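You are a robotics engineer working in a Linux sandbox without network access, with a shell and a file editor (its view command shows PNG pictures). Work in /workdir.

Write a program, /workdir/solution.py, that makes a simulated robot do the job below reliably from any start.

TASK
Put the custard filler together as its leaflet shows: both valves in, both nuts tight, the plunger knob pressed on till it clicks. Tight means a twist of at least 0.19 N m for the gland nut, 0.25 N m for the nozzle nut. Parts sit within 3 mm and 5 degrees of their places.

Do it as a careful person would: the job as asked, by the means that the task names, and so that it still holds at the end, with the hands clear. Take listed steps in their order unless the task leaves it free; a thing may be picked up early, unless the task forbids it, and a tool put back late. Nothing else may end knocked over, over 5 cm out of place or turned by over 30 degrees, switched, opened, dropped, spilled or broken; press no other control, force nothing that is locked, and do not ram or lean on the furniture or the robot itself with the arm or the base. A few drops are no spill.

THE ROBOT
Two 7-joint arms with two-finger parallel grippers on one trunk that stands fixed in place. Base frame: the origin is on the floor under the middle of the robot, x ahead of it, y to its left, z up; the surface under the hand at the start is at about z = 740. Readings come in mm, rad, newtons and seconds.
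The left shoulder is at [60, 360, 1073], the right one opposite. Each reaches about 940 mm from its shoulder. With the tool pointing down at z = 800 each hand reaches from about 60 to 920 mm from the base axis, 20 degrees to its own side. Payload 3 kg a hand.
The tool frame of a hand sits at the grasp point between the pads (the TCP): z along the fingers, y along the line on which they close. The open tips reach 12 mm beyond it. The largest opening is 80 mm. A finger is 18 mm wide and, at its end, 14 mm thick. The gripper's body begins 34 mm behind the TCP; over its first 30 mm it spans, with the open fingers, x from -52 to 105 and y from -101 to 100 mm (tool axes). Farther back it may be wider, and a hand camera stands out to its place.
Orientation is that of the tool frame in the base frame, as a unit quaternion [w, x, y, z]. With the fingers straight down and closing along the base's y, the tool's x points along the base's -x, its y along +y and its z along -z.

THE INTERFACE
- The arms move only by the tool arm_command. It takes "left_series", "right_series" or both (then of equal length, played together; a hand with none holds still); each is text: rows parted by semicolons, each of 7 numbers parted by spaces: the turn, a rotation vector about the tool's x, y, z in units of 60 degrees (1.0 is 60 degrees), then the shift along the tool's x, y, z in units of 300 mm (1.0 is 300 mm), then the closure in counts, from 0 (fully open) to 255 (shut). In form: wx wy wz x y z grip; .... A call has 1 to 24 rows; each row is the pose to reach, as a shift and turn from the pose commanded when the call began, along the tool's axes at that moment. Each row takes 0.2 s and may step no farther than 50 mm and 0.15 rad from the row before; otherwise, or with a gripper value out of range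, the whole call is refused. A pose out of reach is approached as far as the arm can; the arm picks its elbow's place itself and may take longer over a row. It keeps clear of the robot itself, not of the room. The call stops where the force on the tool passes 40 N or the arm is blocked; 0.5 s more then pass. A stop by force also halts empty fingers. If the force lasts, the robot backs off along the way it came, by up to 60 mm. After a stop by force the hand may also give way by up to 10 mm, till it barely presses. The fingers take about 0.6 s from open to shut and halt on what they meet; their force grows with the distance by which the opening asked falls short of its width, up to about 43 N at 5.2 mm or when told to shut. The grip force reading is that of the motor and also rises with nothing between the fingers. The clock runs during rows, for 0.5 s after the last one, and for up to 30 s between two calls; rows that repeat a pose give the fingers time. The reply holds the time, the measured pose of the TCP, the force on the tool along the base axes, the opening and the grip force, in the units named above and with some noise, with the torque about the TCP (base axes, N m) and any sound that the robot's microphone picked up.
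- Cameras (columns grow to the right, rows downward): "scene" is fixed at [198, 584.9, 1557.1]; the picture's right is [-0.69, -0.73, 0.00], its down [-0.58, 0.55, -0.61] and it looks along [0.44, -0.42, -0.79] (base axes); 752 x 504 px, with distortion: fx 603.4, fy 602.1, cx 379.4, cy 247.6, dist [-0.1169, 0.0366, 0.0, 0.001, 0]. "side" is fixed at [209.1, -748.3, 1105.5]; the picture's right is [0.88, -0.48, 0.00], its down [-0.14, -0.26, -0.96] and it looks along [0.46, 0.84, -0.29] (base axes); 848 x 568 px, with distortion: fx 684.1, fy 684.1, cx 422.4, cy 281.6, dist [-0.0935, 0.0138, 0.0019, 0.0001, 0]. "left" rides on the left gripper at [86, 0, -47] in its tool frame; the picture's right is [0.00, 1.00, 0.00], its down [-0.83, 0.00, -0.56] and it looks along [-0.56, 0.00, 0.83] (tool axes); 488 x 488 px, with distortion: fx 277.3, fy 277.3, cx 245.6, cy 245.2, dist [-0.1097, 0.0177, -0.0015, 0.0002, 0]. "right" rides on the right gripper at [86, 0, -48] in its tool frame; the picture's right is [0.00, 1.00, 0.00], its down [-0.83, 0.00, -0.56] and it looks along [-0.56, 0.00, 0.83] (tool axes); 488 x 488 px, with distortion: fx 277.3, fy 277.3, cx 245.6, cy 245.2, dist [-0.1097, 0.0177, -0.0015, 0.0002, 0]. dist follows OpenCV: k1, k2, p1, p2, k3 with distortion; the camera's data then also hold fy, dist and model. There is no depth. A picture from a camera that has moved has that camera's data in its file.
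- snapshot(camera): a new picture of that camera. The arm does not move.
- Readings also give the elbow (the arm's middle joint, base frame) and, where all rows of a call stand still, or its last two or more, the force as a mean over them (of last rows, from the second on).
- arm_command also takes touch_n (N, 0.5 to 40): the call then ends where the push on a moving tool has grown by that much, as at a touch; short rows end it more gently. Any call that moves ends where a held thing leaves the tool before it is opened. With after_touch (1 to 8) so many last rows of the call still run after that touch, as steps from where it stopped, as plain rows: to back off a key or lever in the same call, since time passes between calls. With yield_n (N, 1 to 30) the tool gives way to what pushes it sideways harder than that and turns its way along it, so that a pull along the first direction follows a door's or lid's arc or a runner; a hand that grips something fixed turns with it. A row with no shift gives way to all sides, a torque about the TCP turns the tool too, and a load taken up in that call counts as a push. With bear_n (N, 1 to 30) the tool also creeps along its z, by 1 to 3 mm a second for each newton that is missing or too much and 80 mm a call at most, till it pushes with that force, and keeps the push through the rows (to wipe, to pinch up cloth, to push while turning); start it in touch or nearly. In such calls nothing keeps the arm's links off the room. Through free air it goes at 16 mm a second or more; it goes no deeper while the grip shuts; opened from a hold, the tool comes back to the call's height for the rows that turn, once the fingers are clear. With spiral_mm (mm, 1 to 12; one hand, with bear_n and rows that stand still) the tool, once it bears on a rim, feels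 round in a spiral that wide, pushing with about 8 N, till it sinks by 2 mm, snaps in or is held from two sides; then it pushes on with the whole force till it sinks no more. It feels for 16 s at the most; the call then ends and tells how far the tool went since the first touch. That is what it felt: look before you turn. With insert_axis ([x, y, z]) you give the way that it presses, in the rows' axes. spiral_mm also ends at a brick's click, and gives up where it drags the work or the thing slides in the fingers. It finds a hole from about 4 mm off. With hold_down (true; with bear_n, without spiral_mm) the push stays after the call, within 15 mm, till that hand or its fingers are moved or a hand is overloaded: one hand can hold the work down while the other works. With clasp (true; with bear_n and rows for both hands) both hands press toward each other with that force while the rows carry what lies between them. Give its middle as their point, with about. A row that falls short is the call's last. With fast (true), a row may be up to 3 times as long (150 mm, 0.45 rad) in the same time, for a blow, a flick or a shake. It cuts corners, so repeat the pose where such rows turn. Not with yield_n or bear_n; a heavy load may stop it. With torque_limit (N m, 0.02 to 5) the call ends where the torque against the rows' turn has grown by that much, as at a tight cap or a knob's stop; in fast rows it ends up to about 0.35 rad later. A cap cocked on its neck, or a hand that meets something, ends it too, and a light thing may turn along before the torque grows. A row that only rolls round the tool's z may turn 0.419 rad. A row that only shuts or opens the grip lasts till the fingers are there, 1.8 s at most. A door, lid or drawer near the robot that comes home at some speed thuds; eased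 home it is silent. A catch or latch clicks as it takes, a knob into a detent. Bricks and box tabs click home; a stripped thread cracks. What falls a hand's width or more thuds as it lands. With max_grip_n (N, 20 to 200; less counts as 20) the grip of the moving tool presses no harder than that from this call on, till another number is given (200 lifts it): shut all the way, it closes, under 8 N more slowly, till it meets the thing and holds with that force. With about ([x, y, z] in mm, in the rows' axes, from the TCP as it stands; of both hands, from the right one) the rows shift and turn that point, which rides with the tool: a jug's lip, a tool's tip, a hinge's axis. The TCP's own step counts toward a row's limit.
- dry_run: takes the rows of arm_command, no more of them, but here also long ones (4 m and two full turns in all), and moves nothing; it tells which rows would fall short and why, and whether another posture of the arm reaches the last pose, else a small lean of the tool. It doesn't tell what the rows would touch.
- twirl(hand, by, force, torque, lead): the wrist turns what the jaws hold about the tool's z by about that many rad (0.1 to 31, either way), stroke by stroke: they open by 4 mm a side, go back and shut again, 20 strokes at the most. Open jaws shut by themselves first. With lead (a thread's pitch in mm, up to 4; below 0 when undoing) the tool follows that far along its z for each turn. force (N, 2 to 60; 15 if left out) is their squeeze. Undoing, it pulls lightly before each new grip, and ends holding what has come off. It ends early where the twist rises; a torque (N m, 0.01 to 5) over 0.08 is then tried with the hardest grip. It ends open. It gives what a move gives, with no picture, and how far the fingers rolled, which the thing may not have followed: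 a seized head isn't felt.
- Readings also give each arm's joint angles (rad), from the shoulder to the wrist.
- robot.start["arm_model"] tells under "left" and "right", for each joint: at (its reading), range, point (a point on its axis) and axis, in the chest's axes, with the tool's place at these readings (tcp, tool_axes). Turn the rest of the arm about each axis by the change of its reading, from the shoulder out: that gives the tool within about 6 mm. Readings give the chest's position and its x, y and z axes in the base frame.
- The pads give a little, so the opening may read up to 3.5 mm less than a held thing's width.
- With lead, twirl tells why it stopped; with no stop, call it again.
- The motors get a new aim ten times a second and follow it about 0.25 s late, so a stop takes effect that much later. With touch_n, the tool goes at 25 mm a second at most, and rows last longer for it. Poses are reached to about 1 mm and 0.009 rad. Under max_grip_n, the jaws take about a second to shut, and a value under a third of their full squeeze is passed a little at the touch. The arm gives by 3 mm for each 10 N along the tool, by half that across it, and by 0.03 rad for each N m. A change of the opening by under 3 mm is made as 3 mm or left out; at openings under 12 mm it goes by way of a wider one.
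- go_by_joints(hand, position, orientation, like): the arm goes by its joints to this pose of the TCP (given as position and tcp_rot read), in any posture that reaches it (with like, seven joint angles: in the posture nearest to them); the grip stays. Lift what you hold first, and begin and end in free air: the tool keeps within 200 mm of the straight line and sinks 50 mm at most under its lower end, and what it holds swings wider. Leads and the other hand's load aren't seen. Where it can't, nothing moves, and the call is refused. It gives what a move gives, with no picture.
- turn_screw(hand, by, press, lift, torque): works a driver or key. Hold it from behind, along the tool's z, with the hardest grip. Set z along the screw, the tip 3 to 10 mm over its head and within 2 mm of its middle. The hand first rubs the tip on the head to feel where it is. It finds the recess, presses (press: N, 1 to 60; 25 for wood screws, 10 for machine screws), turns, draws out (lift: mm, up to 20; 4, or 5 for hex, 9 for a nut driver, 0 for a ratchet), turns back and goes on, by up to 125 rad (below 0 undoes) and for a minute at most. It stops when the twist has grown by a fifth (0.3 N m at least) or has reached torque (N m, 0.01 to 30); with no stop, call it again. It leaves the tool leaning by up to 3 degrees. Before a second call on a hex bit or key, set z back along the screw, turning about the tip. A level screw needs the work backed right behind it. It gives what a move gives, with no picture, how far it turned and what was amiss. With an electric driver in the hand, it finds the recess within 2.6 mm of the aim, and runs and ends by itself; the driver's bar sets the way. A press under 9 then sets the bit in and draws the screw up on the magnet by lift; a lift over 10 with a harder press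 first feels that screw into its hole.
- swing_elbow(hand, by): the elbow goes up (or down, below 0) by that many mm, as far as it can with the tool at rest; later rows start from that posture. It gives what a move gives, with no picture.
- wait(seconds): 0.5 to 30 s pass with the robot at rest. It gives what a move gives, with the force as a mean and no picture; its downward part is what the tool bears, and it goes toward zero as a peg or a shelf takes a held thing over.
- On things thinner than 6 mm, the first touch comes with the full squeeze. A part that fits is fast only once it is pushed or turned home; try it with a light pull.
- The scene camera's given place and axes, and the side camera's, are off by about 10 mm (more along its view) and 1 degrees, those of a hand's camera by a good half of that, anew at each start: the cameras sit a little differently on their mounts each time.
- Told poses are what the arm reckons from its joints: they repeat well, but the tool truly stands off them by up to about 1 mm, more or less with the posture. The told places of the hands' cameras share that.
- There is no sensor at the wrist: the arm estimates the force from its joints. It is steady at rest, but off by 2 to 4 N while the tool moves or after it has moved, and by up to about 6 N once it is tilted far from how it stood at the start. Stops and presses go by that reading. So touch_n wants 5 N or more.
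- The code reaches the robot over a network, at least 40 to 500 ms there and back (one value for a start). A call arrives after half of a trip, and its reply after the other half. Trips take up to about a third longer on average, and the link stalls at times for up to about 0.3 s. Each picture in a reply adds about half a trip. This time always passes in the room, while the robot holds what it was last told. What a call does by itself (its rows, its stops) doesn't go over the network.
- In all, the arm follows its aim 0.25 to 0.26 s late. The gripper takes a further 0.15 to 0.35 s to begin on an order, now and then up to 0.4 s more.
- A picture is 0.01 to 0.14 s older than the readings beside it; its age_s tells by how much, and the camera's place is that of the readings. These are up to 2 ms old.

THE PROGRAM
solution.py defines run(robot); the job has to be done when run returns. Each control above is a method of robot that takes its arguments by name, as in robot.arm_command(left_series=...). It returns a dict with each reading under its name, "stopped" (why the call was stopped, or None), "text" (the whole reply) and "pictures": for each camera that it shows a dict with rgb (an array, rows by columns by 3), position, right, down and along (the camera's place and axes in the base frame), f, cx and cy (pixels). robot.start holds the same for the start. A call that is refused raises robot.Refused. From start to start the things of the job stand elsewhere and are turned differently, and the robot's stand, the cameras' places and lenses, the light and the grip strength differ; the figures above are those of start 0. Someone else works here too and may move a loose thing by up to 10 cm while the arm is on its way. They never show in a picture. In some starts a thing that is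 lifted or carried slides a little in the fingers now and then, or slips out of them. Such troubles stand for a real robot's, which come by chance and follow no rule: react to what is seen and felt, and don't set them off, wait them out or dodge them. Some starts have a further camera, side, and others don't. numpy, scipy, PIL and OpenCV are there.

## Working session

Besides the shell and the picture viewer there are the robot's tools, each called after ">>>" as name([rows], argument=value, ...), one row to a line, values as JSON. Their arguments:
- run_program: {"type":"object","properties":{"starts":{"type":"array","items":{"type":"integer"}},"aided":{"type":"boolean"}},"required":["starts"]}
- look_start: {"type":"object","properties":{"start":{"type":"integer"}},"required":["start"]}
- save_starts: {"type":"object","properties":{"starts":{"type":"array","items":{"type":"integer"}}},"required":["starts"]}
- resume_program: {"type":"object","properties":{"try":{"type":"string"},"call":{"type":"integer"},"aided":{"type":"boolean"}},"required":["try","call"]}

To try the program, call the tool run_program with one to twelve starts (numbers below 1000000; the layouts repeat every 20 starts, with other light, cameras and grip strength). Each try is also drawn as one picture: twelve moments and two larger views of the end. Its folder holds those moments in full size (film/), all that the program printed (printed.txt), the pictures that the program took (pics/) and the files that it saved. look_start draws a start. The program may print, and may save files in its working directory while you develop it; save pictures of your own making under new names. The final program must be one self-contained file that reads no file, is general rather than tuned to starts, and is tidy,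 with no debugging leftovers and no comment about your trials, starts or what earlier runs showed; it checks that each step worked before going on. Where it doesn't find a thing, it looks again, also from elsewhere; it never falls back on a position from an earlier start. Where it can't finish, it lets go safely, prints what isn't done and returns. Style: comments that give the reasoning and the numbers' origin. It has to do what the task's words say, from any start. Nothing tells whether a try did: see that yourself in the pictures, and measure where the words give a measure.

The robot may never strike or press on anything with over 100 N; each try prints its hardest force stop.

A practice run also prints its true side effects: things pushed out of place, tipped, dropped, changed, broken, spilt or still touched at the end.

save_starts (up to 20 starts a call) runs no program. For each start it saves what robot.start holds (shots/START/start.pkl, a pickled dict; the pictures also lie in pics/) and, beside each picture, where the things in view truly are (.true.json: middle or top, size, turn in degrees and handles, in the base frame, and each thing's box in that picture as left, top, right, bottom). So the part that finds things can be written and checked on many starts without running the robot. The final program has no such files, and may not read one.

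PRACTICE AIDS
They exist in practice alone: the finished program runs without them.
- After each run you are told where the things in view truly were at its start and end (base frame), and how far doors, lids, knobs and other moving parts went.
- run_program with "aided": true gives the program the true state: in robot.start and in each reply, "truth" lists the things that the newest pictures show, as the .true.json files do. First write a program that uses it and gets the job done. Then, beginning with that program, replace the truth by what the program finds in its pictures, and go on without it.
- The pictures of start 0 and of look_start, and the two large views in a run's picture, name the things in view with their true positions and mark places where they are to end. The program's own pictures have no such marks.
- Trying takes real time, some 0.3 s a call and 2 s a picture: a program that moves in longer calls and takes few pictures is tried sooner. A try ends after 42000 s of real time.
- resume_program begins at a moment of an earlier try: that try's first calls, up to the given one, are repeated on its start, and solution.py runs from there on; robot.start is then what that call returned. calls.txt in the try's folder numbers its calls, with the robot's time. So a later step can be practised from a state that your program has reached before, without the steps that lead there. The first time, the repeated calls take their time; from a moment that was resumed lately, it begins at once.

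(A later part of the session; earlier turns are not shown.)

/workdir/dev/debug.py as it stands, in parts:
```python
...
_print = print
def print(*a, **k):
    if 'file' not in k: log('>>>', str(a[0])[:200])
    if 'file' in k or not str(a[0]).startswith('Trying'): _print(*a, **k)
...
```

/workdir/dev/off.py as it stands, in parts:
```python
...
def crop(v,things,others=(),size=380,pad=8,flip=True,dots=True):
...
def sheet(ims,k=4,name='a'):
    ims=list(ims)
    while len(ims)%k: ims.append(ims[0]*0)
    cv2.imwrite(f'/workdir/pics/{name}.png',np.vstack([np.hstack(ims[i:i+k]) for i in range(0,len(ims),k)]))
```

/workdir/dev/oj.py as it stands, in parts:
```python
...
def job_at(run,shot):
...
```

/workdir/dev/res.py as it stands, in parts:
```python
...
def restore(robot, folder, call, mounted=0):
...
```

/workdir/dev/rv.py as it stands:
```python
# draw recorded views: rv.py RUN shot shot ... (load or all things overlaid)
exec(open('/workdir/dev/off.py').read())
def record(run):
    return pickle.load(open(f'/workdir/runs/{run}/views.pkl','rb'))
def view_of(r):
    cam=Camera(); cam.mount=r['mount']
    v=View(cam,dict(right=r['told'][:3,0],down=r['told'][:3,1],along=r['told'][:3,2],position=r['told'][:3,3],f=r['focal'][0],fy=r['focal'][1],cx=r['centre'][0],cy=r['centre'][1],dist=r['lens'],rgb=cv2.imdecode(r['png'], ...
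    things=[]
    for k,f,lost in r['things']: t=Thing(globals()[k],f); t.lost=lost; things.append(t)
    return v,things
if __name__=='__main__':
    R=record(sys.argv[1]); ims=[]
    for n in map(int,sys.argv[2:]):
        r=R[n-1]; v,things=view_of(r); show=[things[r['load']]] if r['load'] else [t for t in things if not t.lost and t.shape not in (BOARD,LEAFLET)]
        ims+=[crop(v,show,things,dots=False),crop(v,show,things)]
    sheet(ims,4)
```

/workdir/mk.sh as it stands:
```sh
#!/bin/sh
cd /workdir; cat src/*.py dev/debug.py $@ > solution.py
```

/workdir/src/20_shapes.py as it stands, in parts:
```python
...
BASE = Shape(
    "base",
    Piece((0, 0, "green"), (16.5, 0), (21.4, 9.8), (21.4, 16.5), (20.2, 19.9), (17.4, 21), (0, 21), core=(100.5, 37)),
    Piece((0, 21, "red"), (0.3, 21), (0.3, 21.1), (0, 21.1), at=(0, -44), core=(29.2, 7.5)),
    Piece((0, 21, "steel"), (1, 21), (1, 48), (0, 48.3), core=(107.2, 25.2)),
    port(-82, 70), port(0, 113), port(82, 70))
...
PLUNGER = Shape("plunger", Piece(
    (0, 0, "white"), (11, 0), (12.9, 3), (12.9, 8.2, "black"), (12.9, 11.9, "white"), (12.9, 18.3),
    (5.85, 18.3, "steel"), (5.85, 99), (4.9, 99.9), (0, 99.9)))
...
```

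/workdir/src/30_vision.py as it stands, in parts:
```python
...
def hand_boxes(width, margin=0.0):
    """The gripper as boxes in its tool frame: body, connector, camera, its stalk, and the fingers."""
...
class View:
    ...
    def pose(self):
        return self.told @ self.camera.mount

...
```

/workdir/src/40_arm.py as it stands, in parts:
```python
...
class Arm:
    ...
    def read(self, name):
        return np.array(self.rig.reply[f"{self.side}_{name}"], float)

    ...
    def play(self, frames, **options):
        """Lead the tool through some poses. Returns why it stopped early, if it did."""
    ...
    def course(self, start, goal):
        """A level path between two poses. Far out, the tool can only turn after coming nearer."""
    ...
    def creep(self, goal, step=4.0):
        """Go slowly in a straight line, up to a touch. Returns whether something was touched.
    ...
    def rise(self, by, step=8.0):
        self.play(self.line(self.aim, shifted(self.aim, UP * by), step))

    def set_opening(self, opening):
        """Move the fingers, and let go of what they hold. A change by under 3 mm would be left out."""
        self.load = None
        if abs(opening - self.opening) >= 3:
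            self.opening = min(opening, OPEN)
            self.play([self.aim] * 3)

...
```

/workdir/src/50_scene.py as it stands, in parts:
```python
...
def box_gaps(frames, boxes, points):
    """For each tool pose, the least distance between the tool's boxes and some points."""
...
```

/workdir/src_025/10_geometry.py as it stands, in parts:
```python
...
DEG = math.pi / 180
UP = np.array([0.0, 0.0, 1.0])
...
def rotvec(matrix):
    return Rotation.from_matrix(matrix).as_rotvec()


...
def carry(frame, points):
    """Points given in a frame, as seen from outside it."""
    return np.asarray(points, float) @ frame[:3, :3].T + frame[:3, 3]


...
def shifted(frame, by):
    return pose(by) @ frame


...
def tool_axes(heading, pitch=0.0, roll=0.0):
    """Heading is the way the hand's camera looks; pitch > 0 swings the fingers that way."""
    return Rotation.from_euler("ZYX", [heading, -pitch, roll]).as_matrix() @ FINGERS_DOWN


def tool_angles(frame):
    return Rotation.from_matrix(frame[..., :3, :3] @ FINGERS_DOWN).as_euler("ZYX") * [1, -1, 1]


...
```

```bash
cd /workdir && export OPENBLAS_NUM_THREADS=1 && cat dev/debug.py dev/oj.py && ls runs/027_start316 && grep -n "" runs/027_start316/log.txt | sed -n 1,200p | cut -c1-220
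```

```text
# ================= development only
import pickle, time, traceback
np.set_printoptions(suppress=True, precision=1, linewidth=200)
LOG = open('log.txt', 'w', buffering=1)
RECORD = []
TRUE_NAMES = {'poppet valve': VALVE, 'pump plunger': PLUNGER, 'dose collar': COLLAR, 'filling nozzle': NOZZLE, 'custard hopper': HOPPER, 'hopper lid': LID,
              'gland nut': GLAND_NUT, 'plunger knob': KNOB, 'nozzle nut': NOZZLE_NUT, 'filler pump base': BASE}
KEY = {id(v): k for k, v in list(globals().items()) if isinstance(v, Shape)}
STATE = dict(job=None, truth=[], shot=0)
def log(*a):
    j = STATE['job']; print('%6.1f' % float(j.rig.reply['clock']), *a, file=LOG)
def tilt_of(f): return math.degrees(math.acos(np.clip(f[2, 2], -1, 1)))
def err(thing):
    c = [t for t in STATE['truth'] if TRUE_NAMES.get(t['name']) is thing.shape and 'centre' in t]
    if not c: return ''
    t = min(c, key=lambda t: np.linalg.norm(thing.middle - t['centre']))
    return 'err %s tilt %.1f/%s' % (thing.middle - t['centre'], tilt_of(thing.pose), t.get('tilt'))
class Spy:
    def __init__(s, robot): s._r = robot; s.start = robot.start; s.Refused = robot.Refused; s.n = 0
    def __getattr__(s, name):
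        f = getattr(s._r, name)
        def call(**k):
            r = f(**k); s.n += 1
            if 'truth' in r and name == 'snapshot': STATE['truth'] = r['truth']
            if name == 'arm_command':
                side = 'left' if 'left_series' in k else 'right'
                if 'trace' in STATE: STATE['trace'].append((r[side + '_position'][2], r[side + '_contact_force'][2], np.hypot(*r[side + '_contact_force'][:2])))
                heard = [l for l in r['text'].splitlines() if l.startswith('heard')]
                if (r['stopped'] and 'torque' not in r['stopped'] and not ('trace' in STATE and 'changed by' in r['stopped'])) or heard:
                    log('   call', s.n, side, (r['stopped'] or '').split(';')[0].replace('the force on the tool changed by as much as was asked','touch').replace('stopped in ','').replace(' (%s hand)' % side,''), heard or '', np.array(r[side + '_position']), 'F', np.array(r[side + '_contact_force']), 'w', r[side + '_width'])
            return r
        return call
def patch(cls, name):
    def deco(f):
        old = getattr(cls, name); setattr(cls, name, lambda *a, **k: f(old, *a, **k))
    return deco
@patch(Arm, 'look')
def _(old, arm):
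    v = old(arm); j = STATE['job']; sc = j.scene; STATE['shot'] += 1; v.shot = STATE['shot']
    enc = lambda t: (KEY[id(t.shape)], t.pose.copy(), t.lost)
    RECORD.append(dict(side=arm.side, told=v.told, focal=v.focal, centre=v.centre, lens=v.lens, tool=v.tool, width=v.width, mount=arm.camera.mount.copy(), truth=STATE['truth'],
                       png=cv2.imencode('.png', v.rgb)[1], things=[enc(t) for t in (sc.base, *sc.furniture, *sc.parts)] if sc else [], call=j.rig.robot.n,
                       load=sc.parts.index(arm.load) + 6 if arm.load else None))
    return v
@patch(Job, 'take_stock')
def _(old, j):
    old(j); log('stock cpu %.0f' % time.process_time(), ' '.join('%s %.2f' % (t.shape.name, t.match) for t in [j.scene.base] + j.scene.parts))
    d = j.scene; enc = lambda t: (KEY[id(t.shape)], t.pose)
    pickle.dump(dict(base=enc(d.base), furniture=[enc(t) for t in d.furniture], parts=[enc(t) for t in d.parts], top=d.top, covered=d.covered, cloth=d.cloth, area=d.area, mounts=[a.camera.mount for a in j.arms]), open('scene.pkl', 'wb'))
@patch(Job, 'follow')
def _(old, j, thing, *views):
    b = thing.pose; view = views[0]
    try: return old(j, thing, *views)
    finally: log('  follow #%d' % view.shot, thing.shape.name, 'moved', thing.middle - carry(b, thing.shape.middle), 'share %.2f match %.2f' % (view.share(thing, j.scene.things(thing)), likeness(thing, [view], j.scene.things(thing))[0]), err(thing))
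@patch(Job, 'follow_load')
def _(old, j, arm, view):
    b = arm.held; r = old(j, arm, view); m = arm.load.shape.middle
    log('  load #%d' % view.shot, 'moved', carry(arm.held, m) - carry(b, m), 'turn %.1f' % (rotvec(arm.held[:3, :3] @ b[:3, :3].T)[1] / DEG), 'match %.2f' % arm.load.match, err(arm.load)); return r
@patch(Job, 'pick')
def _(old, j, part, plan):
    log('PICK', part.shape.name, 'call', j.rig.robot.n, plan.arm.side, 'lean %.0f cost %.1f' % (plan.grasp.lean / DEG, plan.cost), 'at', part.middle, 'tilt %.0f' % tilt_of(part.pose), 'tool', tool_angles(plan.frame) / DEG, 'grip', plan.grasp.pose[:3, 3])
    old(j, part, plan); log('  gripped width', plan.arm.width, 'force', plan.arm.read('finger_force'))
@patch(Job, 'let_go')
def _(old, j, arm, *a):
    log('  let go: foot', within(j.scene.base.pose, arm.load.pose[:3, 3]), 'F', arm.read('contact_force')); return old(j, arm, *a)
@patch(Arm, 'bear')
def _(old, arm, floor, *a):
    STATE['trace'] = []; r = old(arm, floor, *a); log('  bear', ' '.join('%.1f:%.0f/%.0f' % (z - floor, f, l) for z, f, l in (lambda t: t if len(t) < 9 else t[:4] + t[-5:])(STATE.pop('trace')))); return r
for name in ('insert', 'set_down', 'press', 'screw', 'find_again', 'hand_over', 'check', 'inspect'):
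    if hasattr(Job, name):
        @patch(Job, name)
        def _(old, j, *a, name=name):
            t = next((x for x in a if isinstance(x, Thing)), None)
            log(name.upper(), t.shape.name if t else '', 'call', j.rig.robot.n); r = old(j, *a)
            if name == 'find_again': log('  found', t.middle, 'tilt %.0f' % tilt_of(t.pose), err(t))
            return r
Job.note = lambda j, *a: log('  ', *a)
_init = Job.__init__
def init(j, robot): _init(j, robot); STATE['job'] = j
Job.__init__ = init
_print = print
def print(*a, **k):
    if 'file' not in k: log('>>>', str(a[0])[:200])
    if 'file' in k or not str(a[0]).startswith('Trying'): _print(*a, **k)
_run = run
def run(robot):
    try: _run(Spy(robot))
    except Exception: log(traceback.format_exc()); raise
    finally: log('end cpu %.0f' % time.process_time()); pickle.dump(RECORD, open('views.pkl', 'wb'))
# offline job at a recorded shot
exec(open('/workdir/dev/rv.py').read().split("if __name__")[0]); exec(open('/workdir/dev/t11.py').read().split("if __name__")[0].split("\n",2)[2])
def job_at(run,shot):
    R=record(run); r=R[shot-1]; job=Job(FakeRobot(104)); d=pickle.load(open(f'/workdir/runs/{run}/scene.pkl','rb'))
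    v,things=view_of(r); sc=job.scene=Scene.__new__(Scene)
    sc.base, sc.furniture, sc.parts = things[0], things[1:6], things[6:]; sc.leaflet = sc.furniture[0]
    for k in ('top', 'covered', 'cloth', 'area'): setattr(sc, k, d[k])
    sc.mounted = [p for p in sc.parts if np.abs(within(sc.base.pose, p.pose[:3, 3])[1]) < 5 and np.abs(within(sc.base.pose, p.pose[:3, 3])[0]) < 90 and p.pose[2,3]>780]
    for arm in job.arms:
        f=r['tool'] if arm.side==r['side'] else pose((470,540*arm.sign,1070),tool_axes(0)); arm.parked=arm.side!=r['side']
        job.rig.reply.update({arm.side+'_position':f[:3,3],arm.side+'_tcp_rot':np.roll(Rotation.from_matrix(f[:3,:3]).as_quat(),1),arm.side+'_width':r['width'],arm.side+'_joint angles':arm.kinematics.solve(f[None])[0][0]}); arm.aim=f
    return job,v,r
calls.txt
film
film.png
log.txt
pics
printed.txt
scene.pkl
solution.py
views.pkl
1:  94.2    hunt nozzle [ 795.5 -298.6  788.8] 0.55
2: 154.5    hunt nozzle [ 794.9 -298.8  789.8] 0.56
3: 154.5 stock cpu 87 base 0.80 lid 0.82 knob 0.80 nozzle nut 0.86 collar 0.82 valve 0.79 valve 0.75 hopper 0.82 gland nut 0.78 plunger 0.72 nozzle 0.56
4: 154.5 PICK valve call 109 right lean 0 cost 4.6 at [ 721.4 -319.4  767. ] tilt 0 tool [-20.3   0.   -0. ] grip [ 0.   0.  37.6]
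5: 190.1   follow #22 valve moved [-0.1 -1.3  0.1] share 1.00 match 0.64 err [ 0.4 -0.8  0.1] tilt 0.0/0
6: 196.8   follow #23 valve moved [-0.8  0.1 -0.6] share 1.00 match 0.69 err [-0.5 -0.7 -0.5] tilt 0.0/0
7: 203.6   gripped width 10.6 force 31.0
8: 203.6 INSERT  call 121
9: 208.4   follow #24 base moved [ 0.  -2.1 -0. ] share 0.67 match 0.63 err [ 0.5 -2.  -0.2] tilt 0.1/0
10: 208.4   load #24 moved [ 0.  -1.   0.3] turn -0.2 match 0.62 err [-0.4 -0.6 -0.2] tilt 0.4/0
11: 212.1   follow #25 base moved [-0.3  1.2  0. ] share 0.58 match 0.56 err [ 0.2 -0.8 -0.2] tilt 0.1/0
12: 212.1   load #25 moved [-0.1  0.9 -0. ] turn -0.1 match 0.60 err [ 0.4 -0.2 -0.9] tilt 0.4/0
13: 226.3   bear 2.9:6/3 2.8:10/5 2.8:15/5 2.8:20/8 2.8:22/8 2.8:3/2
14: 226.3    short -0.2 drop 0 aside 0
15: 226.3   let go: foot [-82.1  -0.2  48.1] F [ 1.7 -0.7  2.7]
16: 229.8 PRESS valve call 138
17: 239.5   follow #26 base moved [-0.1  0.3 -0. ] share 0.75 match 0.55 err [ 0.  -0.5 -0.2] tilt 0.1/0
18: 260.4   bear 5.5:3/1 4.9:8/3 4.9:13/5 5.0:18/5 4.9:23/7 4.9:27/8 4.9:29/9 4.9:30/9 4.9:5/2
19: 260.4    pressed 0.9 []
20: 262.5 INSPECT  call 159
21: 289.3   follow #27 base moved [ 0.3 -0.6 -0. ] share 0.83 match 0.62 err [ 0.3 -1.1 -0.2] tilt 0.1/0
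22: 289.3    seated valve [ 0.1 -0.1  0.9] tilt 0.2 match 0.74 [28, 29, 27]
23: 289.3 PICK valve call 178 left lean 0 cost 3.9 at [674.7 218.1 766.4] tilt 0 tool [-17.7  -0.   -0. ] grip [ 0.   0.  37.6]
24: 304.2   follow #30 valve moved [0.1 0.1 0. ] share 1.00 match 0.63 err [ 0.8  1.2 -0.6] tilt 0.0/0
25: 316.2   follow #31 valve moved [ 0.   0.3 -0. ] share 1.00 match 0.70 err [ 0.9  1.5 -0.6] tilt 0.0/0
26: 322.2   gripped width 10.9 force 31.1
27: 322.2 INSERT  call 194
28: 326.8   follow #32 base moved [1.6 2.2 0. ] share 0.77 match 0.60 err [ 1.9  1.1 -0.2] tilt 0.1/0
29: 326.8   load #32 moved [-0.2  1.  -0.4] turn -0.0 match 0.66 err [ 1.   1.6 -0.1] tilt 0.3/0
30: 331.9   follow #33 base moved [-0.5 -0.4  0. ] share 0.67 match 0.54 err [ 1.3  0.7 -0.2] tilt 0.1/0
31: 331.9   load #33 moved [ 0.1 -0.1  0. ] turn 0.0 match 0.67 err [ 1.2  1.6 -0.6] tilt 0.2/0
32: 352.9   bear 19.0:-2/0 19.0:3/2 17.8:7/4 14.6:8/3 3.5:9/4 3.5:14/6 3.4:18/8 3.5:20/8 3.5:-3/2
33: 352.9    short 0.5 drop 0 aside 0
34: 352.9   let go: foot [81.7 -0.2 48.8] F [ 2.3 -0.3 -2.7]
35: 356.2 PRESS valve call 218
36: 357.6   follow #34 base moved [ 0.1  0.  -0. ] share 0.82 match 0.58 err [ 1.4  0.7 -0.2] tilt 0.1/0
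37: 374.9   bear 4.6:0/1 4.5:6/2 4.5:12/5 4.4:19/8 4.4:25/11 4.4:29/12 4.5:0/1
38: 374.9    pressed 0.4 []
39: 377.1 INSPECT  call 233
40: 391.0   follow #35 base moved [-0.7 -0.3  0.1] share 0.92 match 0.62 err [ 0.7  0.5 -0.1] tilt 0.1/0
41: 391.0    seated valve [-0.2 -0.1  0.5] tilt 0.0 match 0.47 [35, 36, 37]
42: 391.0 PICK nozzle call 246 right lean 0 cost 1.1 at [ 794.9 -298.8  789.8] tilt 0 tool [5.2 0.  0. ] grip [ 0.   0.  70.7]
43: 402.8   follow #38 nozzle moved [ 0.1 -0.1  0. ] share 1.00 match 0.42 err [-0.   0.1  0.8] tilt 0.0/0
44: 412.7   follow #39 nozzle moved [-0.8 -0.2 -0.7] share 1.00 match 0.43 err [-0.9 -0.2  0.2] tilt 0.0/0
45: 418.9   gripped width 5.8 force 31.1
46: 418.9 INSERT  call 261
47: 418.9    call 263 right row 5: the held thing left the tool  [ 794.  -299.5  913.3] F [-0.4 -2.5  0.7] w 0.0
48: 420.6 >>> Trying again: the nozzle slipped out of the fingers.
49: 420.6 FIND_AGAIN nozzle call 263
50: 440.4    seated nozzle [0. 0. 0.] tilt 0.1 match 0.00 []
51: 440.4    guess [ 844.8 -261.7  762.6] 0.57
52: 440.4   found [ 844.8 -261.7  762.6] tilt 102 err [-0.2 -0.7 -0.4] tilt 102.0/105
53: 440.4 PICK nozzle call 278 right lean 105 cost 4.6 at [ 844.8 -261.7  762.6] tilt 102 tool [46.3  3.   0. ] grip [-7.9  0.  22.2]
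54: 477.0   follow #43 nozzle moved [1.3 0.  0.4] share 1.00 match 0.50 err [ 1.1 -0.7 -0. ] tilt 102.0/105
55: 483.9   follow #44 nozzle moved [-1.   0.3 -0.5] share 1.00 match 0.40 err [ 0.1 -0.4 -0.6] tilt 102.0/105
56: 490.7   gripped width 22.7 force 31.2
57: 490.7 SET_DOWN  call 290
58: 495.1    hyp 0.39 0.49 0.49
59: 495.1   load #45 moved [1.7 0.  0.7] turn 4.1 match 0.49 err [ 0.1 -1.6 -0.9] tilt 106.0/105
60: 507.3   bear 0.4:3/2 0.4:4/1
61: 507.3   let go: foot [ 34.5 173.1  18.4] F [-0.8 -0.6  3.7]
62: 512.2 FIND_AGAIN nozzle call 303
63: 530.6    seated nozzle [-0.1 -0.3  0.9] tilt 0.8 match 0.11 [46, 48]
64: 530.6    guess [ 616.8 -123.8  749.7] 0.66
65: 530.6   found [ 616.8 -123.8  749.7] tilt 102 err [ 0.8 -0.8 -1.3] tilt 102.0/101
66: 530.6 PICK nozzle call 316 left lean 66 cost 7.0 at [ 616.8 -123.8  749.7] tilt 102 tool [ 90.4 -36.    0. ] grip [-7.8  0.  25.6]
67: 553.4   follow #49 nozzle moved [1.5 2.9 0.4] share 1.00 match 0.59 err [ 2.3  2.  -0.9] tilt 102.0/101
68: 566.5   follow #50 nozzle moved [-1.5 -1.5 -0.5] share 1.00 match 0.41 err [ 0.9  0.5 -1.4] tilt 102.0/101
69: 571.5   gripped width 23.0 force 30.7
70: 571.5 INSERT  call 331
71: 584.2   follow #51 base moved [0. 0. 0.] share 0.07 match 0.13 err [ 0.7  0.5 -0.1] tilt 0.1/0
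72: 584.2    hyp 0.4 0.42 0.37
73: 584.2   load #51 moved [ 0.   0.1 -0.1] turn -0.2 match 0.40 err [ 0.3  0.6 -0.5] tilt 0.4/1
74: 590.3   follow #52 base moved [ 0.6 -0.7  0.1] share 0.44 match 0.49 err [ 1.3 -0.3 -0. ] tilt 0.1/0
75: 590.3   load #52 moved [-0.1  0.4 -0.5] turn -0.2 match 0.41 err [ 0.9  0.5 -0. ] tilt 0.7/1
76: 600.5   bear 3.6:1/1 3.5:9/1 3.6:2/1
77: 600.5    short 0.5 drop 0 aside 0
78: 600.5   let go: foot [82.2 -0.  64.2] F [-0.1  0.5  1.6]
79: 604.8 INSPECT  call 349
80: 623.4   follow #53 base moved [-0.7  0.8  0.1] share 0.92 match 0.63 err [0.6 0.6 0.1] tilt 0.1/0
81: 623.4    seated nozzle [-0.4  0.1  1. ] tilt 0.1 match 0.46 [55, 53, 54]
82: 623.4 PICK nozzle nut call 364 right lean -40 cost 5.4 at [ 744.9 -414.   759.2] tilt 0 tool [-84.7 -40.   -0. ] grip [ 1.3  0.  19.5]
83: 638.1   follow #56 nozzle nut moved [ 0.  -1.5  0.1] share 1.00 match 0.74 err [-0.1 -0.4  1.3] tilt 0.0/0
84: 650.7   follow #57 nozzle nut moved [-0.2  1.4 -0.4] share 1.00 match 0.73 err [-0.3  1.   1. ] tilt 0.0/0
85: 658.0   gripped width 47.0 force 31.7
86: 658.0 INSERT  call 381
87: 668.1   follow #58 base moved [ 0.2 -1.1  0. ] share 0.81 match 0.59 err [ 0.9 -0.6  0.1] tilt 0.1/0
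88: 668.1   load #58 moved [ 0.1 -0.5  0.5] turn -0.1 match 0.65 err [ 1.1 -1.1 -0.4] tilt 0.2/0
89: 670.8   follow #59 base moved [-0.3 -0.2  0. ] share 0.82 match 0.59 err [ 0.6 -0.8  0.1] tilt 0.1/0
90: 670.8   load #59 moved [ 0.  -0.   0.1] turn -0.0 match 0.64 err [ 0.9 -1.9  0.4] tilt 0.2/1
91: 691.9   bear 52.0:1/1 21.8:0/1 4.5:0/3 4.5:5/4 4.5:8/6 4.5:-0/3
92: 691.9    short 1.5 drop 0 aside 0
93: 691.9   let go: foot [81.8  0.2 68. ] F [ 0.4 -3.1 -0.3]
94: 695.6 SCREW nozzle nut call 401
95: 702.0   follow #60 base moved [-0.6  1.3 -0. ] share 0.81 match 0.60 err [-0.   0.5  0.1] tilt 0.1/0
96: 716.0    stroke 104 104  47.4 [ 1.1 -4.3  2.5] -0.22
97: 728.2    stroke 208 104  47.0 [-4.  -4.1  2.2] 0.0
98: 742.5    stroke 312 104  47.4 [-3.1 -6.   4.9] 0.04
99: 756.5    stroke 416 104  47.0 [1.3 0.2 5.7] -0.17
100: 764.4 SCREW nozzle nut call 432
101: 768.3   follow #61 base moved [-0.1 -0.2 -0. ] share 0.81 match 0.61 err [-0.1  0.3  0.1] tilt 0.1/0
102: 782.4    stroke 520 104  47.0 [ 0.4 -1.   4.8] 0.01
103: 795.7    stroke 625 104  47.4 [-0.7  0.   2.3] -0.03
104: 809.1    stroke 728 104  46.7 [-2.5 -4.9  6.2] 0.05
105: 822.9    stroke 832 104  47.4 [-2.1 -1.9  2.6] 0.03
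106: 831.0 SCREW nozzle nut call 464
107: 835.0   follow #62 base moved [-0.1  0.3 -0. ] share 0.81 match 0.60 err [0.8 0.6 0. ] tilt 0.1/0
108: 849.0    stroke 937 104  46.7 [-0.8 -4.2  4.8] -0.05
109: 863.4    stroke 1041 104  47.4 [-1.8 -5.9  4.2] 0.13
110: 877.4    stroke 1091 50 stop 47.0 [-0.6 -1.7  2.7] 0.27
111: 886.8    stroke 1096 6 stop 47.4 [-0.6  0.3  0.8] -0.63
112: 890.7 INSPECT  call 495
113: 910.5   follow #63 base moved [-0.5 -0.6  0. ] share 0.88 match 0.62 err [0.3 0.  0.1] tilt 0.1/0
114: 910.5    seated nozzle nut [-0.2 -0.2  0.4] tilt 0.1 match 0.74 [63, 64, 65]
115: 910.5 PICK plunger call 512 right lean -74 cost 7.0 at [563.8 100.1 750.9] tilt 95 tool [80.5 21.   0. ] grip [ 7.9  0.  48. ]
116: 922.6   follow #66 plunger moved [-0.3 -0.1 -0.1] share 0.91 match 0.63 err [0.6 0.  0.9] tilt 95.0/95
117: 930.9   follow #67 plunger moved [-0.3  0.9  1.2] share 1.00 match 0.46 err [0.3 0.9 2. ] tilt 95.0/95
118: 937.7   gripped width 10.9 force 30.6
119: 937.7 SET_DOWN  call 524
120: 947.8   load #68 moved [-0.3 -0.5 -0.4] turn -0.1 match 0.36 err [-2.7  0.6 -1.8] tilt 3.3/6
121: 964.9   bear 1.3:5/3 1.3:5/2 1.3:6/2 1.4:2/2
122: 964.9   let go: foot [ 118.7 -229.8    9.5] F [-1.1 -1.3  2.5]
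123: 969.2 FIND_AGAIN plunger call 541
124: 996.3    seated plunger [-0. -0.  0.] tilt 0.1 match 0.00 []
125: 996.3    guess [649.7 248.4 800. ] 0.7
126: 996.3   found [649.7 248.4 800. ] tilt 0 err [0.7 1.4 0. ] tilt 0.0/0
127: 996.3 PICK plunger call 560 left lean 0 cost 1.2 at [649.7 248.4 800. ] tilt 0 tool [-9.3 -0.  -0. ] grip [ 0.   0.  93.7]
128:1002.5   follow #72 plunger moved [0.1 0.3 0. ] share 1.00 match 0.60 err [0.8 1.7 0. ] tilt 0.0/0
129:1006.0   follow #73 plunger moved [-0.   0.2 -0. ] share 1.00 match 0.58 err [0.8 1.9 0. ] tilt 0.0/0
130:1012.8   gripped width 11.2 force 31.1
131:1012.8 INSERT  call 571
132:1017.6   follow #74 base moved [-2.3 -4.  -0. ] share 0.74 match 0.61 err [2.  2.  0.1] tilt 0.1/0
133:1017.6   load #74 moved [0.1 0.  0. ] turn 0.1 match 0.60 err [1.  2.  0.2] tilt 0.2/1
134:1017.6 >>> Trying again: the plunger is not held as planned.
135:1017.6 INSERT  call 576
136:1019.0   follow #75 base moved [-0.3 -0.2 -0. ] share 0.75 match 0.61 err [1.7 1.8 0. ] tilt 0.1/0
137:1019.0   load #75 moved [0.2 0.2 0. ] turn 0.1 match 0.60 err [0.9 1.1 0.4] tilt 0.3/0
138:1021.8   follow #76 base moved [ 0.3 -0.1 -0. ] share 0.70 match 0.59 err [2.  1.7 0. ] tilt 0.1/0
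139:1021.8   load #76 moved [ 0. -0.  0.] turn 0.0 match 0.62 err [ 1.4  1.9 -0.3] tilt 0.3/0
140:1041.6   bear 41.3:-2/2 11.2:-2/1 3.2:4/1 3.2:6/2 3.2:10/3 3.2:-0/2
141:1041.6    short 0.2 drop 0 aside 0
142:1041.6   let go: foot [-0.1  0.2 48.5] F [ 1.4  1.6 -0.1]
143:1045.1 INSPECT  call 592
144:1057.3   follow #77 base moved [-0.9 -0.2  0.1] share 0.81 match 0.60 err [1.1 1.4 0.1] tilt 0.1/0
145:1057.3    seated plunger [-0.1 -0.3 -0.1] tilt 0.1 match 0.51 [79, 77, 78]
146:1057.3 PICK gland nut call 605 left lean 0 cost 3.0 at [768.4 431.5 759.1] tilt 0 tool [-30.6  -0.   -0. ] grip [ 0.   0.  17.6]
147:1067.9   follow #80 gland nut moved [ 0.2  1.4 -0.2] share 1.00 match 0.66 err [-0.4  1.9  0.9] tilt 0.0/0
148:1075.4   follow #81 gland nut moved [-0.1  0.1 -0.3] share 1.00 match 0.60 err [-0.5  2.   0.6] tilt 0.0/0
149:1082.7   gripped width 46.7 force 31.3
150:1082.7 INSERT  call 619
151:1088.7   follow #82 base moved [ 0.7  0.4 -0. ] share 0.74 match 0.59 err [1.8 1.9 0.1] tilt 0.1/0
152:1088.7   load #82 moved [0.2 0.6 0.8] turn 0.2 match 0.63 err [ 0.7  1.5 -0.2] tilt 0.3/1
153:1090.8   follow #83 base moved [ 0. -0. -0.] share 0.73 match 0.59 err [1.9 1.8 0.1] tilt 0.1/0
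154:1090.8   load #83 moved [-0.2  0.5 -0. ] turn 0.1 match 0.63 err [ 0.9  2.2 -0.7] tilt 0.4/1
155:1106.0   bear 18.5:-1/0 2.9:0/2 2.9:4/6 2.9:6/5 2.9:1/2
156:1106.0    short -0.1 drop 0 aside 0
157:1106.0   let go: foot [  0.7  -0.5 107.3] F [-1.7  1.8  0.6]
158:1109.5 SCREW gland nut call 636
159:1112.3   follow #84 base moved [-0.3 -0.5 -0. ] share 0.63 match 0.53 err [1.6 1.4 0. ] tilt 0.1/0
160:1124.9    stroke 136 136  47.4 [-6.2  2.7  3.1] -0.17
161:1141.1    stroke 272 136  47.0 [-3.8  0.9  1.3] -0.12
162:1156.3    stroke 408 136  47.4 [-5.3  3.5  0.2] 0.05
163:1165.6 SCREW gland nut call 661
164:1166.8   follow #85 base moved [-0.   0.1 -0. ] share 0.63 match 0.53 err [1.6 1.5 0. ] tilt 0.1/0
165:1179.4    stroke 544 136  46.7 [-5.7  2.4  0.8] 0.1
166:1195.7    stroke 680 136  47.4 [-2.6 -1.  -1.6] -0.07
167:1211.6    stroke 816 136  46.7 [-0.7  2.4  1.7] -0.04
168:1220.9 SCREW gland nut call 684
169:1222.1   follow #86 base moved [ 0.1 -0.2 -0. ] share 0.61 match 0.53 err [ 1.7  1.3 -0. ] tilt 0.1/0
170:1234.7    stroke 952 136  47.0 [-8.5  1.6  2.4] -0.02
171:1254.2    stroke 1084 132 stop 46.7 [ 0.9 -1.1 -1.2] -0.25
172:1265.1    stroke 1085 1 stop 47.4 [-1.  -1.8 -1.5] -0.17
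173:1268.8 INSPECT  call 707
174:1282.2   follow #87 base moved [-0.5  0.2  0. ] share 0.68 match 0.55 err [1.2 1.5 0. ] tilt 0.1/0
175:1282.2    seated gland nut [-0.1  0.  -0.3] tilt 0.7 match 0.74 [89, 87, 88]
176:1282.2 PICK collar call 720 right lean 0 cost 3.9 at [ 583.7 -249.6  748.1] tilt 0 tool [12.8  0.  -0. ] grip [ 0.   0.  18.5]
177:1299.6   follow #90 collar moved [ 0.1 -1.4 -0. ] share 1.00 match 0.75 err [ 0.8 -1.   1. ] tilt 0.0/0
178:1312.6   follow #91 collar moved [-1.   0.3 -0.8] share 1.00 match 0.67 err [-0.2 -0.7  0.2] tilt 0.0/0
179:1319.3   gripped width 23.7 force 31.0
180:1319.3 INSERT  call 739
181:1324.5   follow #92 base moved [-0.2 -2.3 -0. ] share 0.58 match 0.52 err [ 1.  -0.9  0. ] tilt 0.1/0
182:1324.5   load #92 moved [ 0.2 -0.5  0.4] turn -0.0 match 0.66 err [-0.3 -0.6 -1.3] tilt 0.5/1
183:1326.7   follow #93 base moved [-0.   0.3 -0. ] share 0.59 match 0.52 err [ 1.  -0.6 -0. ] tilt 0.1/0
184:1326.7   load #93 moved [ 0.2 -0.   0.1] turn 0.0 match 0.64 err [-0.7 -1.5 -0.9] tilt 0.5/1
185:1340.5   bear 7.5:2/1 2.7:7/2 2.6:9/1 2.6:10/1 3.4:2/1
186:1340.5    short -0.4 drop 0 aside 0
187:1340.5   let go: foot [  0.3   0.3 118.9] F [ 0.8 -0.6  2. ]
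188:1344.0 INSPECT  call 756
189:1362.6   follow #94 base moved [-0.6  0.8  0. ] share 0.68 match 0.53 err [0.4 0.2 0. ] tilt 0.1/0
190:1362.6    seated collar [-0.3  0.1 -0.1] tilt 0.2 match 0.71 [96, 95, 94]
191:1362.6 PICK knob call 771 right lean 0 cost 1.6 at [ 813.8 -382.8  766.2] tilt 0 tool [-2.4 -0.   0. ] grip [ 0.  0. 26.]
192:1373.0   follow #97 knob moved [ 0.2 -1.5  0.1] share 1.00 match 0.69 err [-0.  -0.3  0.3] tilt 0.0/0
193:1381.3   follow #98 knob moved [-0.3  0.1 -0.2] share 1.00 match 0.65 err [-0.3 -0.3  0.1] tilt 0.0/0
194:1388.0   gripped width 42.2 force 30.9
195:1388.0 INSERT  call 785
196:1393.7   follow #99 base moved [ 0.5 -0.6 -0. ] share 0.60 match 0.55 err [ 0.9 -0.4  0. ] tilt 0.1/0
197:1393.7   load #99 moved [ 0.5 -0.4  0.4] turn 0.1 match 0.60 err [-0.4 -0.8 -0.9] tilt 0.1/0
198:1395.8   follow #100 base moved [-0.3 -0.1 -0. ] share 0.59 match 0.54 err [ 0.6 -0.5 -0. ] tilt 0.1/0
199:1395.8   load #100 moved [0.2 0.1 0.3] turn -0.0 match 0.60 err [-0.7 -0.7 -0.7] tilt 0.1/0
200:1404.2   bear 3.0:7/0 2.9:11/1 3.1:4/1
```

```bash
cd /workdir && export OPENBLAS_NUM_THREADS=1 && cat dev/rv.py && cat > dev/t24.py <<'E'
exec(open('/workdir/dev/oj.py').read())
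R=record('027_start316')
for s in range(63,75):
    r=R[s-1]
    b=[t for t in r['truth'] if t['name']=='filler pump base']
    print(s,r['call'],r['side'],r['tool'][:3,3].round(),(tool_angles(r['tool'])/DEG).round(), [(t.get('centre'),t.get('turn')) for t in b])
E
python dev/t24.py; sed -n 510,545p runs/027_start316/calls.txt | cut -c1-200
```

```text
# draw recorded views: rv.py RUN shot shot ... (load or all things overlaid)
exec(open('/workdir/dev/off.py').read())
def record(run):
    return pickle.load(open(f'/workdir/runs/{run}/views.pkl','rb'))
def view_of(r):
    cam=Camera(); cam.mount=r['mount']
    v=View(cam,dict(right=r['told'][:3,0],down=r['told'][:3,1],along=r['told'][:3,2],position=r['told'][:3,3],f=r['focal'][0],fy=r['focal'][1],cx=r['centre'][0],cy=r['centre'][1],dist=r['lens'],rgb=cv2.imdecode(r['png'],1)),r['tool'],r['width'])
    things=[]
    for k,f,lost in r['things']: t=Thing(globals()[k],f); t.lost=lost; things.append(t)
    return v,things
if __name__=='__main__':
    R=record(sys.argv[1]); ims=[]
    for n in map(int,sys.argv[2:]):
        r=R[n-1]; v,things=view_of(r); show=[things[r['load']]] if r['load'] else [t for t in things if not t.lost and t.shape not in (BOARD,LEAFLET)]
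        ims+=[crop(v,show,things,dots=False),crop(v,show,things)]
    sheet(ims,4)
63 502 right [553.  17. 966.] [0. 3. 0.] [([694.0, -5.0, 796.0], None)]
64 507 right [647. -37. 964.] [120.   3.   0.] [([694.0, -5.0, 796.0], None)]
65 512 right [660.  62. 966.] [-135.    3.    0.] [([694.0, -5.0, 796.0], None)]
66 516 right [564. 100. 966.] [81. 21. -0.] [([694.0, -5.0, 796.0], None)]
67 519 right [564. 101. 793.] [81. 21. -0.] [([694.0, -5.0, 796.0], None)]
68 531 right [637. 232. 956.] [170. -72.  -9.] [([690.0, -11.0, 796.0], None)]
69 552 left [613. 248. 945.] [  0. -12.   0.] [([690.0, -11.0, 796.0], None)]
70 557 left [670. 248. 946.] [-180.  -12.    0.] [([690.0, -11.0, 796.0], None)]
71 560 left [633. 275. 946.] [-75. -12.   0.] [([690.0, -11.0, 796.0], None)]
72 564 left [649. 248. 946.] [-9. -0. -0.] [([690.0, -11.0, 796.0], None)]
73 566 left [649. 248. 879.] [-9. -0. -0.] [([690.0, -11.0, 796.0], None)]
74 576 left [694.  -4. 992.] [-28.   0.  -0.] [([690.0, -11.0, 796.0], None)]
510 906.7 s dry_run
511 910.5 s arm_command
512 910.5 s snapshot
513 915.9 s dry_run
514 921.1 s arm_command
515 922.6 s arm_command
516 922.7 s snapshot
517 928.0 s arm_command
518 930.9 s arm_command
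519 931.0 s snapshot
520 932.8 s arm_command
521 933.8 s arm_command
522 934.8 s arm_command
523 936.1 s arm_command
524 937.7 s arm_command
525 938.0 s dry_run
526 940.8 s arm_command
527 940.8 s dry_run
528 946.0 s arm_command
529 946.0 s dry_run
530 947.8 s arm_command
531 947.9 s snapshot
532 953.2 s arm_command
533 957.0 s arm_command
534 958.3 s arm_command
535 959.3 s arm_command
536 961.2 s arm_command
537 962.6 s arm_command
538 964.0 s arm_command
539 964.9 s arm_command
540 966.5 s arm_command
541 969.2 s arm_command
542 969.3 s dry_run
543 972.1 s arm_command
544 972.1 s dry_run
545 977.3 s arm_command
```

```bash
cd /workdir && export OPENBLAS_NUM_THREADS=1 && cat > dev/t24.py <<'E'
exec(open('/workdir/dev/oj.py').read())
job,v,r=job_at('027_start316',67)
sc=job.scene; R=record('027_start316')
print('base',sc.base.pose[:3,3],rotvec(sc.base.pose[:3,:3])/DEG)
pl=[p for p in sc.parts if p.shape is PLUNGER][0]
print('plunger foot',pl.pose[:3,3],'top',carry(pl.pose,UP*100))
for t in sc.mounted: print(t.shape.name,t.middle)
tool=r['tool']
for lift in range(-35,180,10):
    f=shifted(tool,UP*lift)[None]
    print(lift,[ (t.shape.name,round(float(box_gaps(f,hand_boxes(12,1),carry(t.pose,t.shape.cloud))[0]),1)) for t in [sc.base]+sc.mounted])
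print('plunger to base',cKDTree(carry(sc.base.pose,BASE.cloud)).query(carry(pl.pose,PLUNGER.cloud))[0].min())
sheet([crop(view_of(R[k])[0],[],[],dots=False) if 0 else cv2.resize(view_of(R[k])[0].rgb,(488,488)) for k in (65,66,67)],3)
E
python dev/t24.py; ls runs/027_start316/film
```

```text
base [694.24  -4.93 739.57] [  0.11  -0.08 164.66]
plunger foot [571.64 149.11 755.2 ] top [555.48  50.81 746.49]
nozzle nut [615.24  16.69 808.54]
valve [773.4  -26.7  804.65]
valve [615.24  16.69 804.89]
nozzle [615.28  16.65 842.19]
-35 [('base', 3.1), ('nozzle nut', 8.1), ('valve', 30.0), ('valve', 22.9), ('nozzle', 13.5)]
-25 [('base', 10.3), ('nozzle nut', 11.7), ('valve', 30.0), ('valve', 26.5), ('nozzle', 16.9)]
-15 [('base', 16.1), ('nozzle nut', 15.4), ('valve', 30.0), ('valve', 30.0), ('nozzle', 17.0)]
-5 [('base', 17.6), ('nozzle nut', 19.0), ('valve', 30.0), ('valve', 30.0), ('nozzle', 17.5)]
5 [('base', 23.0), ('nozzle nut', 22.5), ('valve', 30.0), ('valve', 30.0), ('nozzle', 18.3)]
15 [('base', 30.0), ('nozzle nut', 23.2), ('valve', 30.0), ('valve', 30.0), ('nozzle', 21.8)]
25 [('base', 30.0), ('nozzle nut', 27.5), ('valve', 30.0), ('valve', 30.0), ('nozzle', 25.5)]
35 [('base', 30.0), ('nozzle nut', 30.0), ('valve', 30.0), ('valve', 30.0), ('nozzle', 29.1)]
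45 [('base', 30.0), ('nozzle nut', 30.0), ('valve', 30.0), ('valve', 30.0), ('nozzle', 30.0)]
55 [('base', 30.0), ('nozzle nut', 30.0), ('valve', 30.0), ('valve', 30.0), ('nozzle', 30.0)]
65 [('base', 30.0), ('nozzle nut', 30.0), ('valve', 30.0), ('valve', 30.0), ('nozzle', 30.0)]
75 [('base', 30.0), ('nozzle nut', 30.0), ('valve', 30.0), ('valve', 30.0), ('nozzle', 30.0)]
85 [('base', 30.0), ('nozzle nut', 30.0), ('valve', 30.0), ('valve', 30.0), ('nozzle', 30.0)]
95 [('base', 30.0), ('nozzle nut', 30.0), ('valve', 30.0), ('valve', 30.0), ('nozzle', 30.0)]
105 [('base', 30.0), ('nozzle nut', 30.0), ('valve', 30.0), ('valve', 30.0), ('nozzle', 30.0)]
115 [('base', 30.0), ('nozzle nut', 30.0), ('valve', 30.0), ('valve', 30.0), ('nozzle', 30.0)]
125 [('base', 30.0), ('nozzle nut', 30.0), ('valve', 30.0), ('valve', 30.0), ('nozzle', 30.0)]
135 [('base', 30.0), ('nozzle nut', 30.0), ('valve', 30.0), ('valve', 30.0), ('nozzle', 30.0)]
145 [('base', 30.0), ('nozzle nut', 30.0), ('valve', 30.0), ('valve', 30.0), ('nozzle', 30.0)]
155 [('base', 30.0), ('nozzle nut', 30.0), ('valve', 30.0), ('valve', 30.0), ('nozzle', 30.0)]
165 [('base', 30.0), ('nozzle nut', 30.0), ('valve', 30.0), ('valve', 30.0), ('nozzle', 30.0)]
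175 [('base', 30.0), ('nozzle nut', 30.0), ('valve', 30.0), ('valve', 30.0), ('nozzle', 30.0)]
plunger to base 21.188458970567677
00_0s.png
01_39s.png
02_82s.png
03_195s.png
04_273s.png
05_386s.png
06_559s.png
07_774s.png
08_1006s.png
09_1250s.png
10_1461s.png
11_1633s.png
```

```bash
cd /workdir && cat dev/res.py; cat dev/t11.py | head -40; cat dev/off.py | head -40
```

```text
# ---- resume harness
def restore(robot, folder, call, mounted=0):
    robot = Spy(robot)
    R = pickle.load(open(f'/workdir/runs/{folder}/views.pkl', 'rb')); d = pickle.load(open(f'/workdir/runs/{folder}/scene.pkl', 'rb'))
    if 'arm_model' not in robot.start:
        robot.start = dict(robot.start, arm_model=pickle.load(open('/workdir/data/s104.pkl', 'rb'))['model'])
    job = Job(robot); sc = job.scene = Scene.__new__(Scene)
    rec = [r for r in R if r['call'] >= call][0]
    things = [Thing(globals()[t[0]], t[1]) for t in rec['things']]
    sc.base, sc.furniture, sc.parts = things[0], things[1:6], things[6:]; sc.leaflet = sc.furniture[0]
    for k in ('top', 'covered', 'cloth', 'area'): setattr(sc, k, d[k])
    sc.mounted = [p for p in sc.parts if np.abs(within(sc.base.pose, p.pose[:3, 3])[1]) < 5 and np.abs(within(sc.base.pose, p.pose[:3, 3])[0]) < 90]
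    for a, m in zip(job.arms, d['mounts']):
        a.camera.mount = m; a.opening = a.width; a.parked = abs(a.pose[1, 3]) > 530 and a.pose[2, 3] > 1060
    robot.n = call
    return job
def true(job, name, cam='scene'):
    r = job.rig.robot.snapshot(camera=cam)
    return [(t['centre'], t['yaw'], t['tilt']) for t in r['truth'] if t['name'] == name]
# plan all steps on the cached scenes
exec(open('/workdir/dev/off.py').read())
class FakeRobot:
    def __init__(s,n): s.start=dict(arm_model=pickle.load(open(f'/workdir/data/s{n}.pkl','rb'))['model'],left_position=[0,0,0],right_position=[0,0,0],left_tcp_rot=[0,0,1,0],right_tcp_rot=[0,0,1,0],**{'chest position':[0,0,1073],'chest axes':np.eye(3)})
def job_of(s):
    job=Job(FakeRobot(s)); d=pickle.load(open(f'/workdir/data/scene{s}.pkl','rb')); sc=job.scene=Scene.__new__(Scene)
    dec=lambda t:Thing(globals()[t[0]],t[1])
    sc.base=dec(d['base']); sc.furniture=[dec(t) for t in d['furniture']]; sc.leaflet=sc.furniture[0]; sc.parts=[dec(t) for t in d['parts']]; sc.mounted=[]
    for k in ('top','covered','cloth','area'): setattr(sc,k,d[k])
    return job
def plan_all(s):
    job=job_of(s); sc=job.scene; out=[]; t0=time.process_time()
    for step in STEPS:
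        side=job.seat(step,0)[1,3]-sc.base.pose[1,3]
        part=max((p for p in sc.parts if p.shape is step.shape and p not in sc.mounted),key=lambda p:side*p.middle[1])
        tilt=round(math.acos(min(1,part.axis[2]))/DEG); w=(step.shape.name[:3] if step.shape is not NOZZLE_NUT else 'nut')+(f'^{tilt}' if tilt>4 else '')
        try:
            plan,rest=job.plan(part,step)
            if rest is not None: w+=f'[via {plan.arm.side[0]}{plan.grasp.lean/DEG:.0f} {rest[:2,3].round().astype(int).tolist()} z{rest[2,2]:.0f}]'; part.pose=rest; plan,rest=job.plan(part,step)
            arm=plan.arm; arm.load=part; arm.held=inverse(plan.grasp.pose); arm.load_width=plan.grasp.width-1
            aim=job.aim(arm,job.seat(step,step.rest),step.drops); arm.load=None
            w+=f':{arm.side[0]}{plan.grasp.lean/DEG:.0f}'+(f'/c{plan.cost:.0f}' if plan.cost>4 else '')+('/NOAIM' if not aim else f'/d{aim[1]}' if aim[1] else '')
        except Trouble: w+=':FAIL'
        part.pose=job.seat(step,step.home); sc.mounted.append(part)
        if step.finish=='screw':
            p=plan_strokes(sc,job.arms,part,part.pose); w+='(NOSTROKE)' if p is None else f'({p[0].side[0]}{p[1].lean/DEG:.0f},{p[3]/DEG:.0f})'
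        out.append(w)
    print(s,' '.join(out),'t%.0f'%(time.process_time()-t0),flush=True)
if __name__=='__main__':
    for s in map(int,sys.argv[1:]): plan_all(s)
import glob,pickle,time,sys
for f in sorted(glob.glob('/workdir/src/[0-6]*.py')): exec(compile(open(f).read(),f,'exec'))
np.set_printoptions(suppress=True,precision=2,linewidth=200)
cv2.setNumThreads(1)
NAMES={'poppet valve':VALVE,'pump plunger':PLUNGER,'dose collar':COLLAR,'filling nozzle':NOZZLE,'custard hopper':HOPPER,'hopper lid':LID,'gland nut':GLAND_NUT,'plunger knob':KNOB,'nozzle nut':NOZZLE_NUT,'filler pump base':BASE}
def load(s):
    d=pickle.load(open(f'/workdir/data/s{s}.pkl','rb')); cams={'left':Camera(),'right':Camera()}; views=[]
    for l in d['log']:
        p=dict(l['pic']); p['rgb']=cv2.imdecode(p['rgb'],1); v=View(cams[l['side']],p,l['pose'],l['width']); v.tag=l['tag']; v.side=l['side']; views.append(v)
    T=[]
    for t in d['truth']:
        if 'size' in t and not any(u['name']==t['name'] and np.linalg.norm(np.subtract(u['centre'],t['centre']))<5 for u in T): T.append(t)
    return cams,views,T
def crop(v,things,others=(),size=380,pad=8,flip=True,dots=True):
    E=[v.edges(t,[o for o in others if o is not t]) for t in things]
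    uv=np.vstack([e[1] for e in E]) if E else np.zeros((0,2))
    if not len(uv): return np.zeros((size,size,3),np.uint8)
    o=(uv.min(0)+uv.max(0))/2; half=max(np.ptp(uv,axis=0).max()/2+pad,20); k=size/2/half
    A=np.array([[-k,0,size/2+k*o[0]],[0,-k,size/2+k*o[1]]]); im=cv2.warpAffine(v.rgb[:,:,::-1].copy(),A,(size,size),flags=cv2.INTER_CUBIC)
    if dots:
      for p,w in zip(np.c_[uv,np.ones(len(uv))]@A.T,np.concatenate([e[3] for e in E])): cv2.circle(im,(int(p[0]*16),int(p[1]*16)),12,(255,255,0) if w>.6 else (255,0,255),-1,cv2.LINE_AA,4)
    return im
def sheet(ims,k=4,name='a'):
    ims=list(ims)
    while len(ims)%k: ims.append(ims[0]*0)
    cv2.imwrite(f'/workdir/pics/{name}.png',np.vstack([np.hstack(ims[i:i+k]) for i in range(0,len(ims),k)]))
```

```bash
cd /workdir && cat > dev/r316.py <<'E'

def run(robot):
    job = restore(robot, '027_start316', 519); arm = job.arms[1]; arm.opening = 20.7 if arm.width < 24 else 27.7
    def say(*a):
        r = job.rig.robot.snapshot(camera='scene')
        _print(*a, arm.pose[:3, 3], arm.width, arm.read('contact_force'), [(t['centre'], t.get('yaw')) for t in r['truth'] if t['name'] == 'filler pump base'], arm.read('elbow'))
    say('start')
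    goal = shifted(arm.pose, UP * -33.8)
    arm.creep(shifted(goal, UP * 6), 5); say('6')
    arm.creep(goal, 1.5); say('0')
    arm.set_opening(0); say('shut')
    for k in range(4):
        arm.rise(20); say('up')
    arm.rise(126, 20); say('top')
    _print(arm.read('joint angles'))
    goal = pose((637, 232, 956), tool_axes(170 * DEG, -72 * DEG, -9 * DEG))
    start = arm.pose
    path = arm.course(start, shifted(goal, UP * (start[2, 3] - 956)))
    for k in range(0, len(path), 3):
        arm.play(path[k:k + 3]); say('across', tool_angles(arm.pose) / DEG)
E
./mk.sh dev/res.py dev/r316.py
```

```text
(no output)
```

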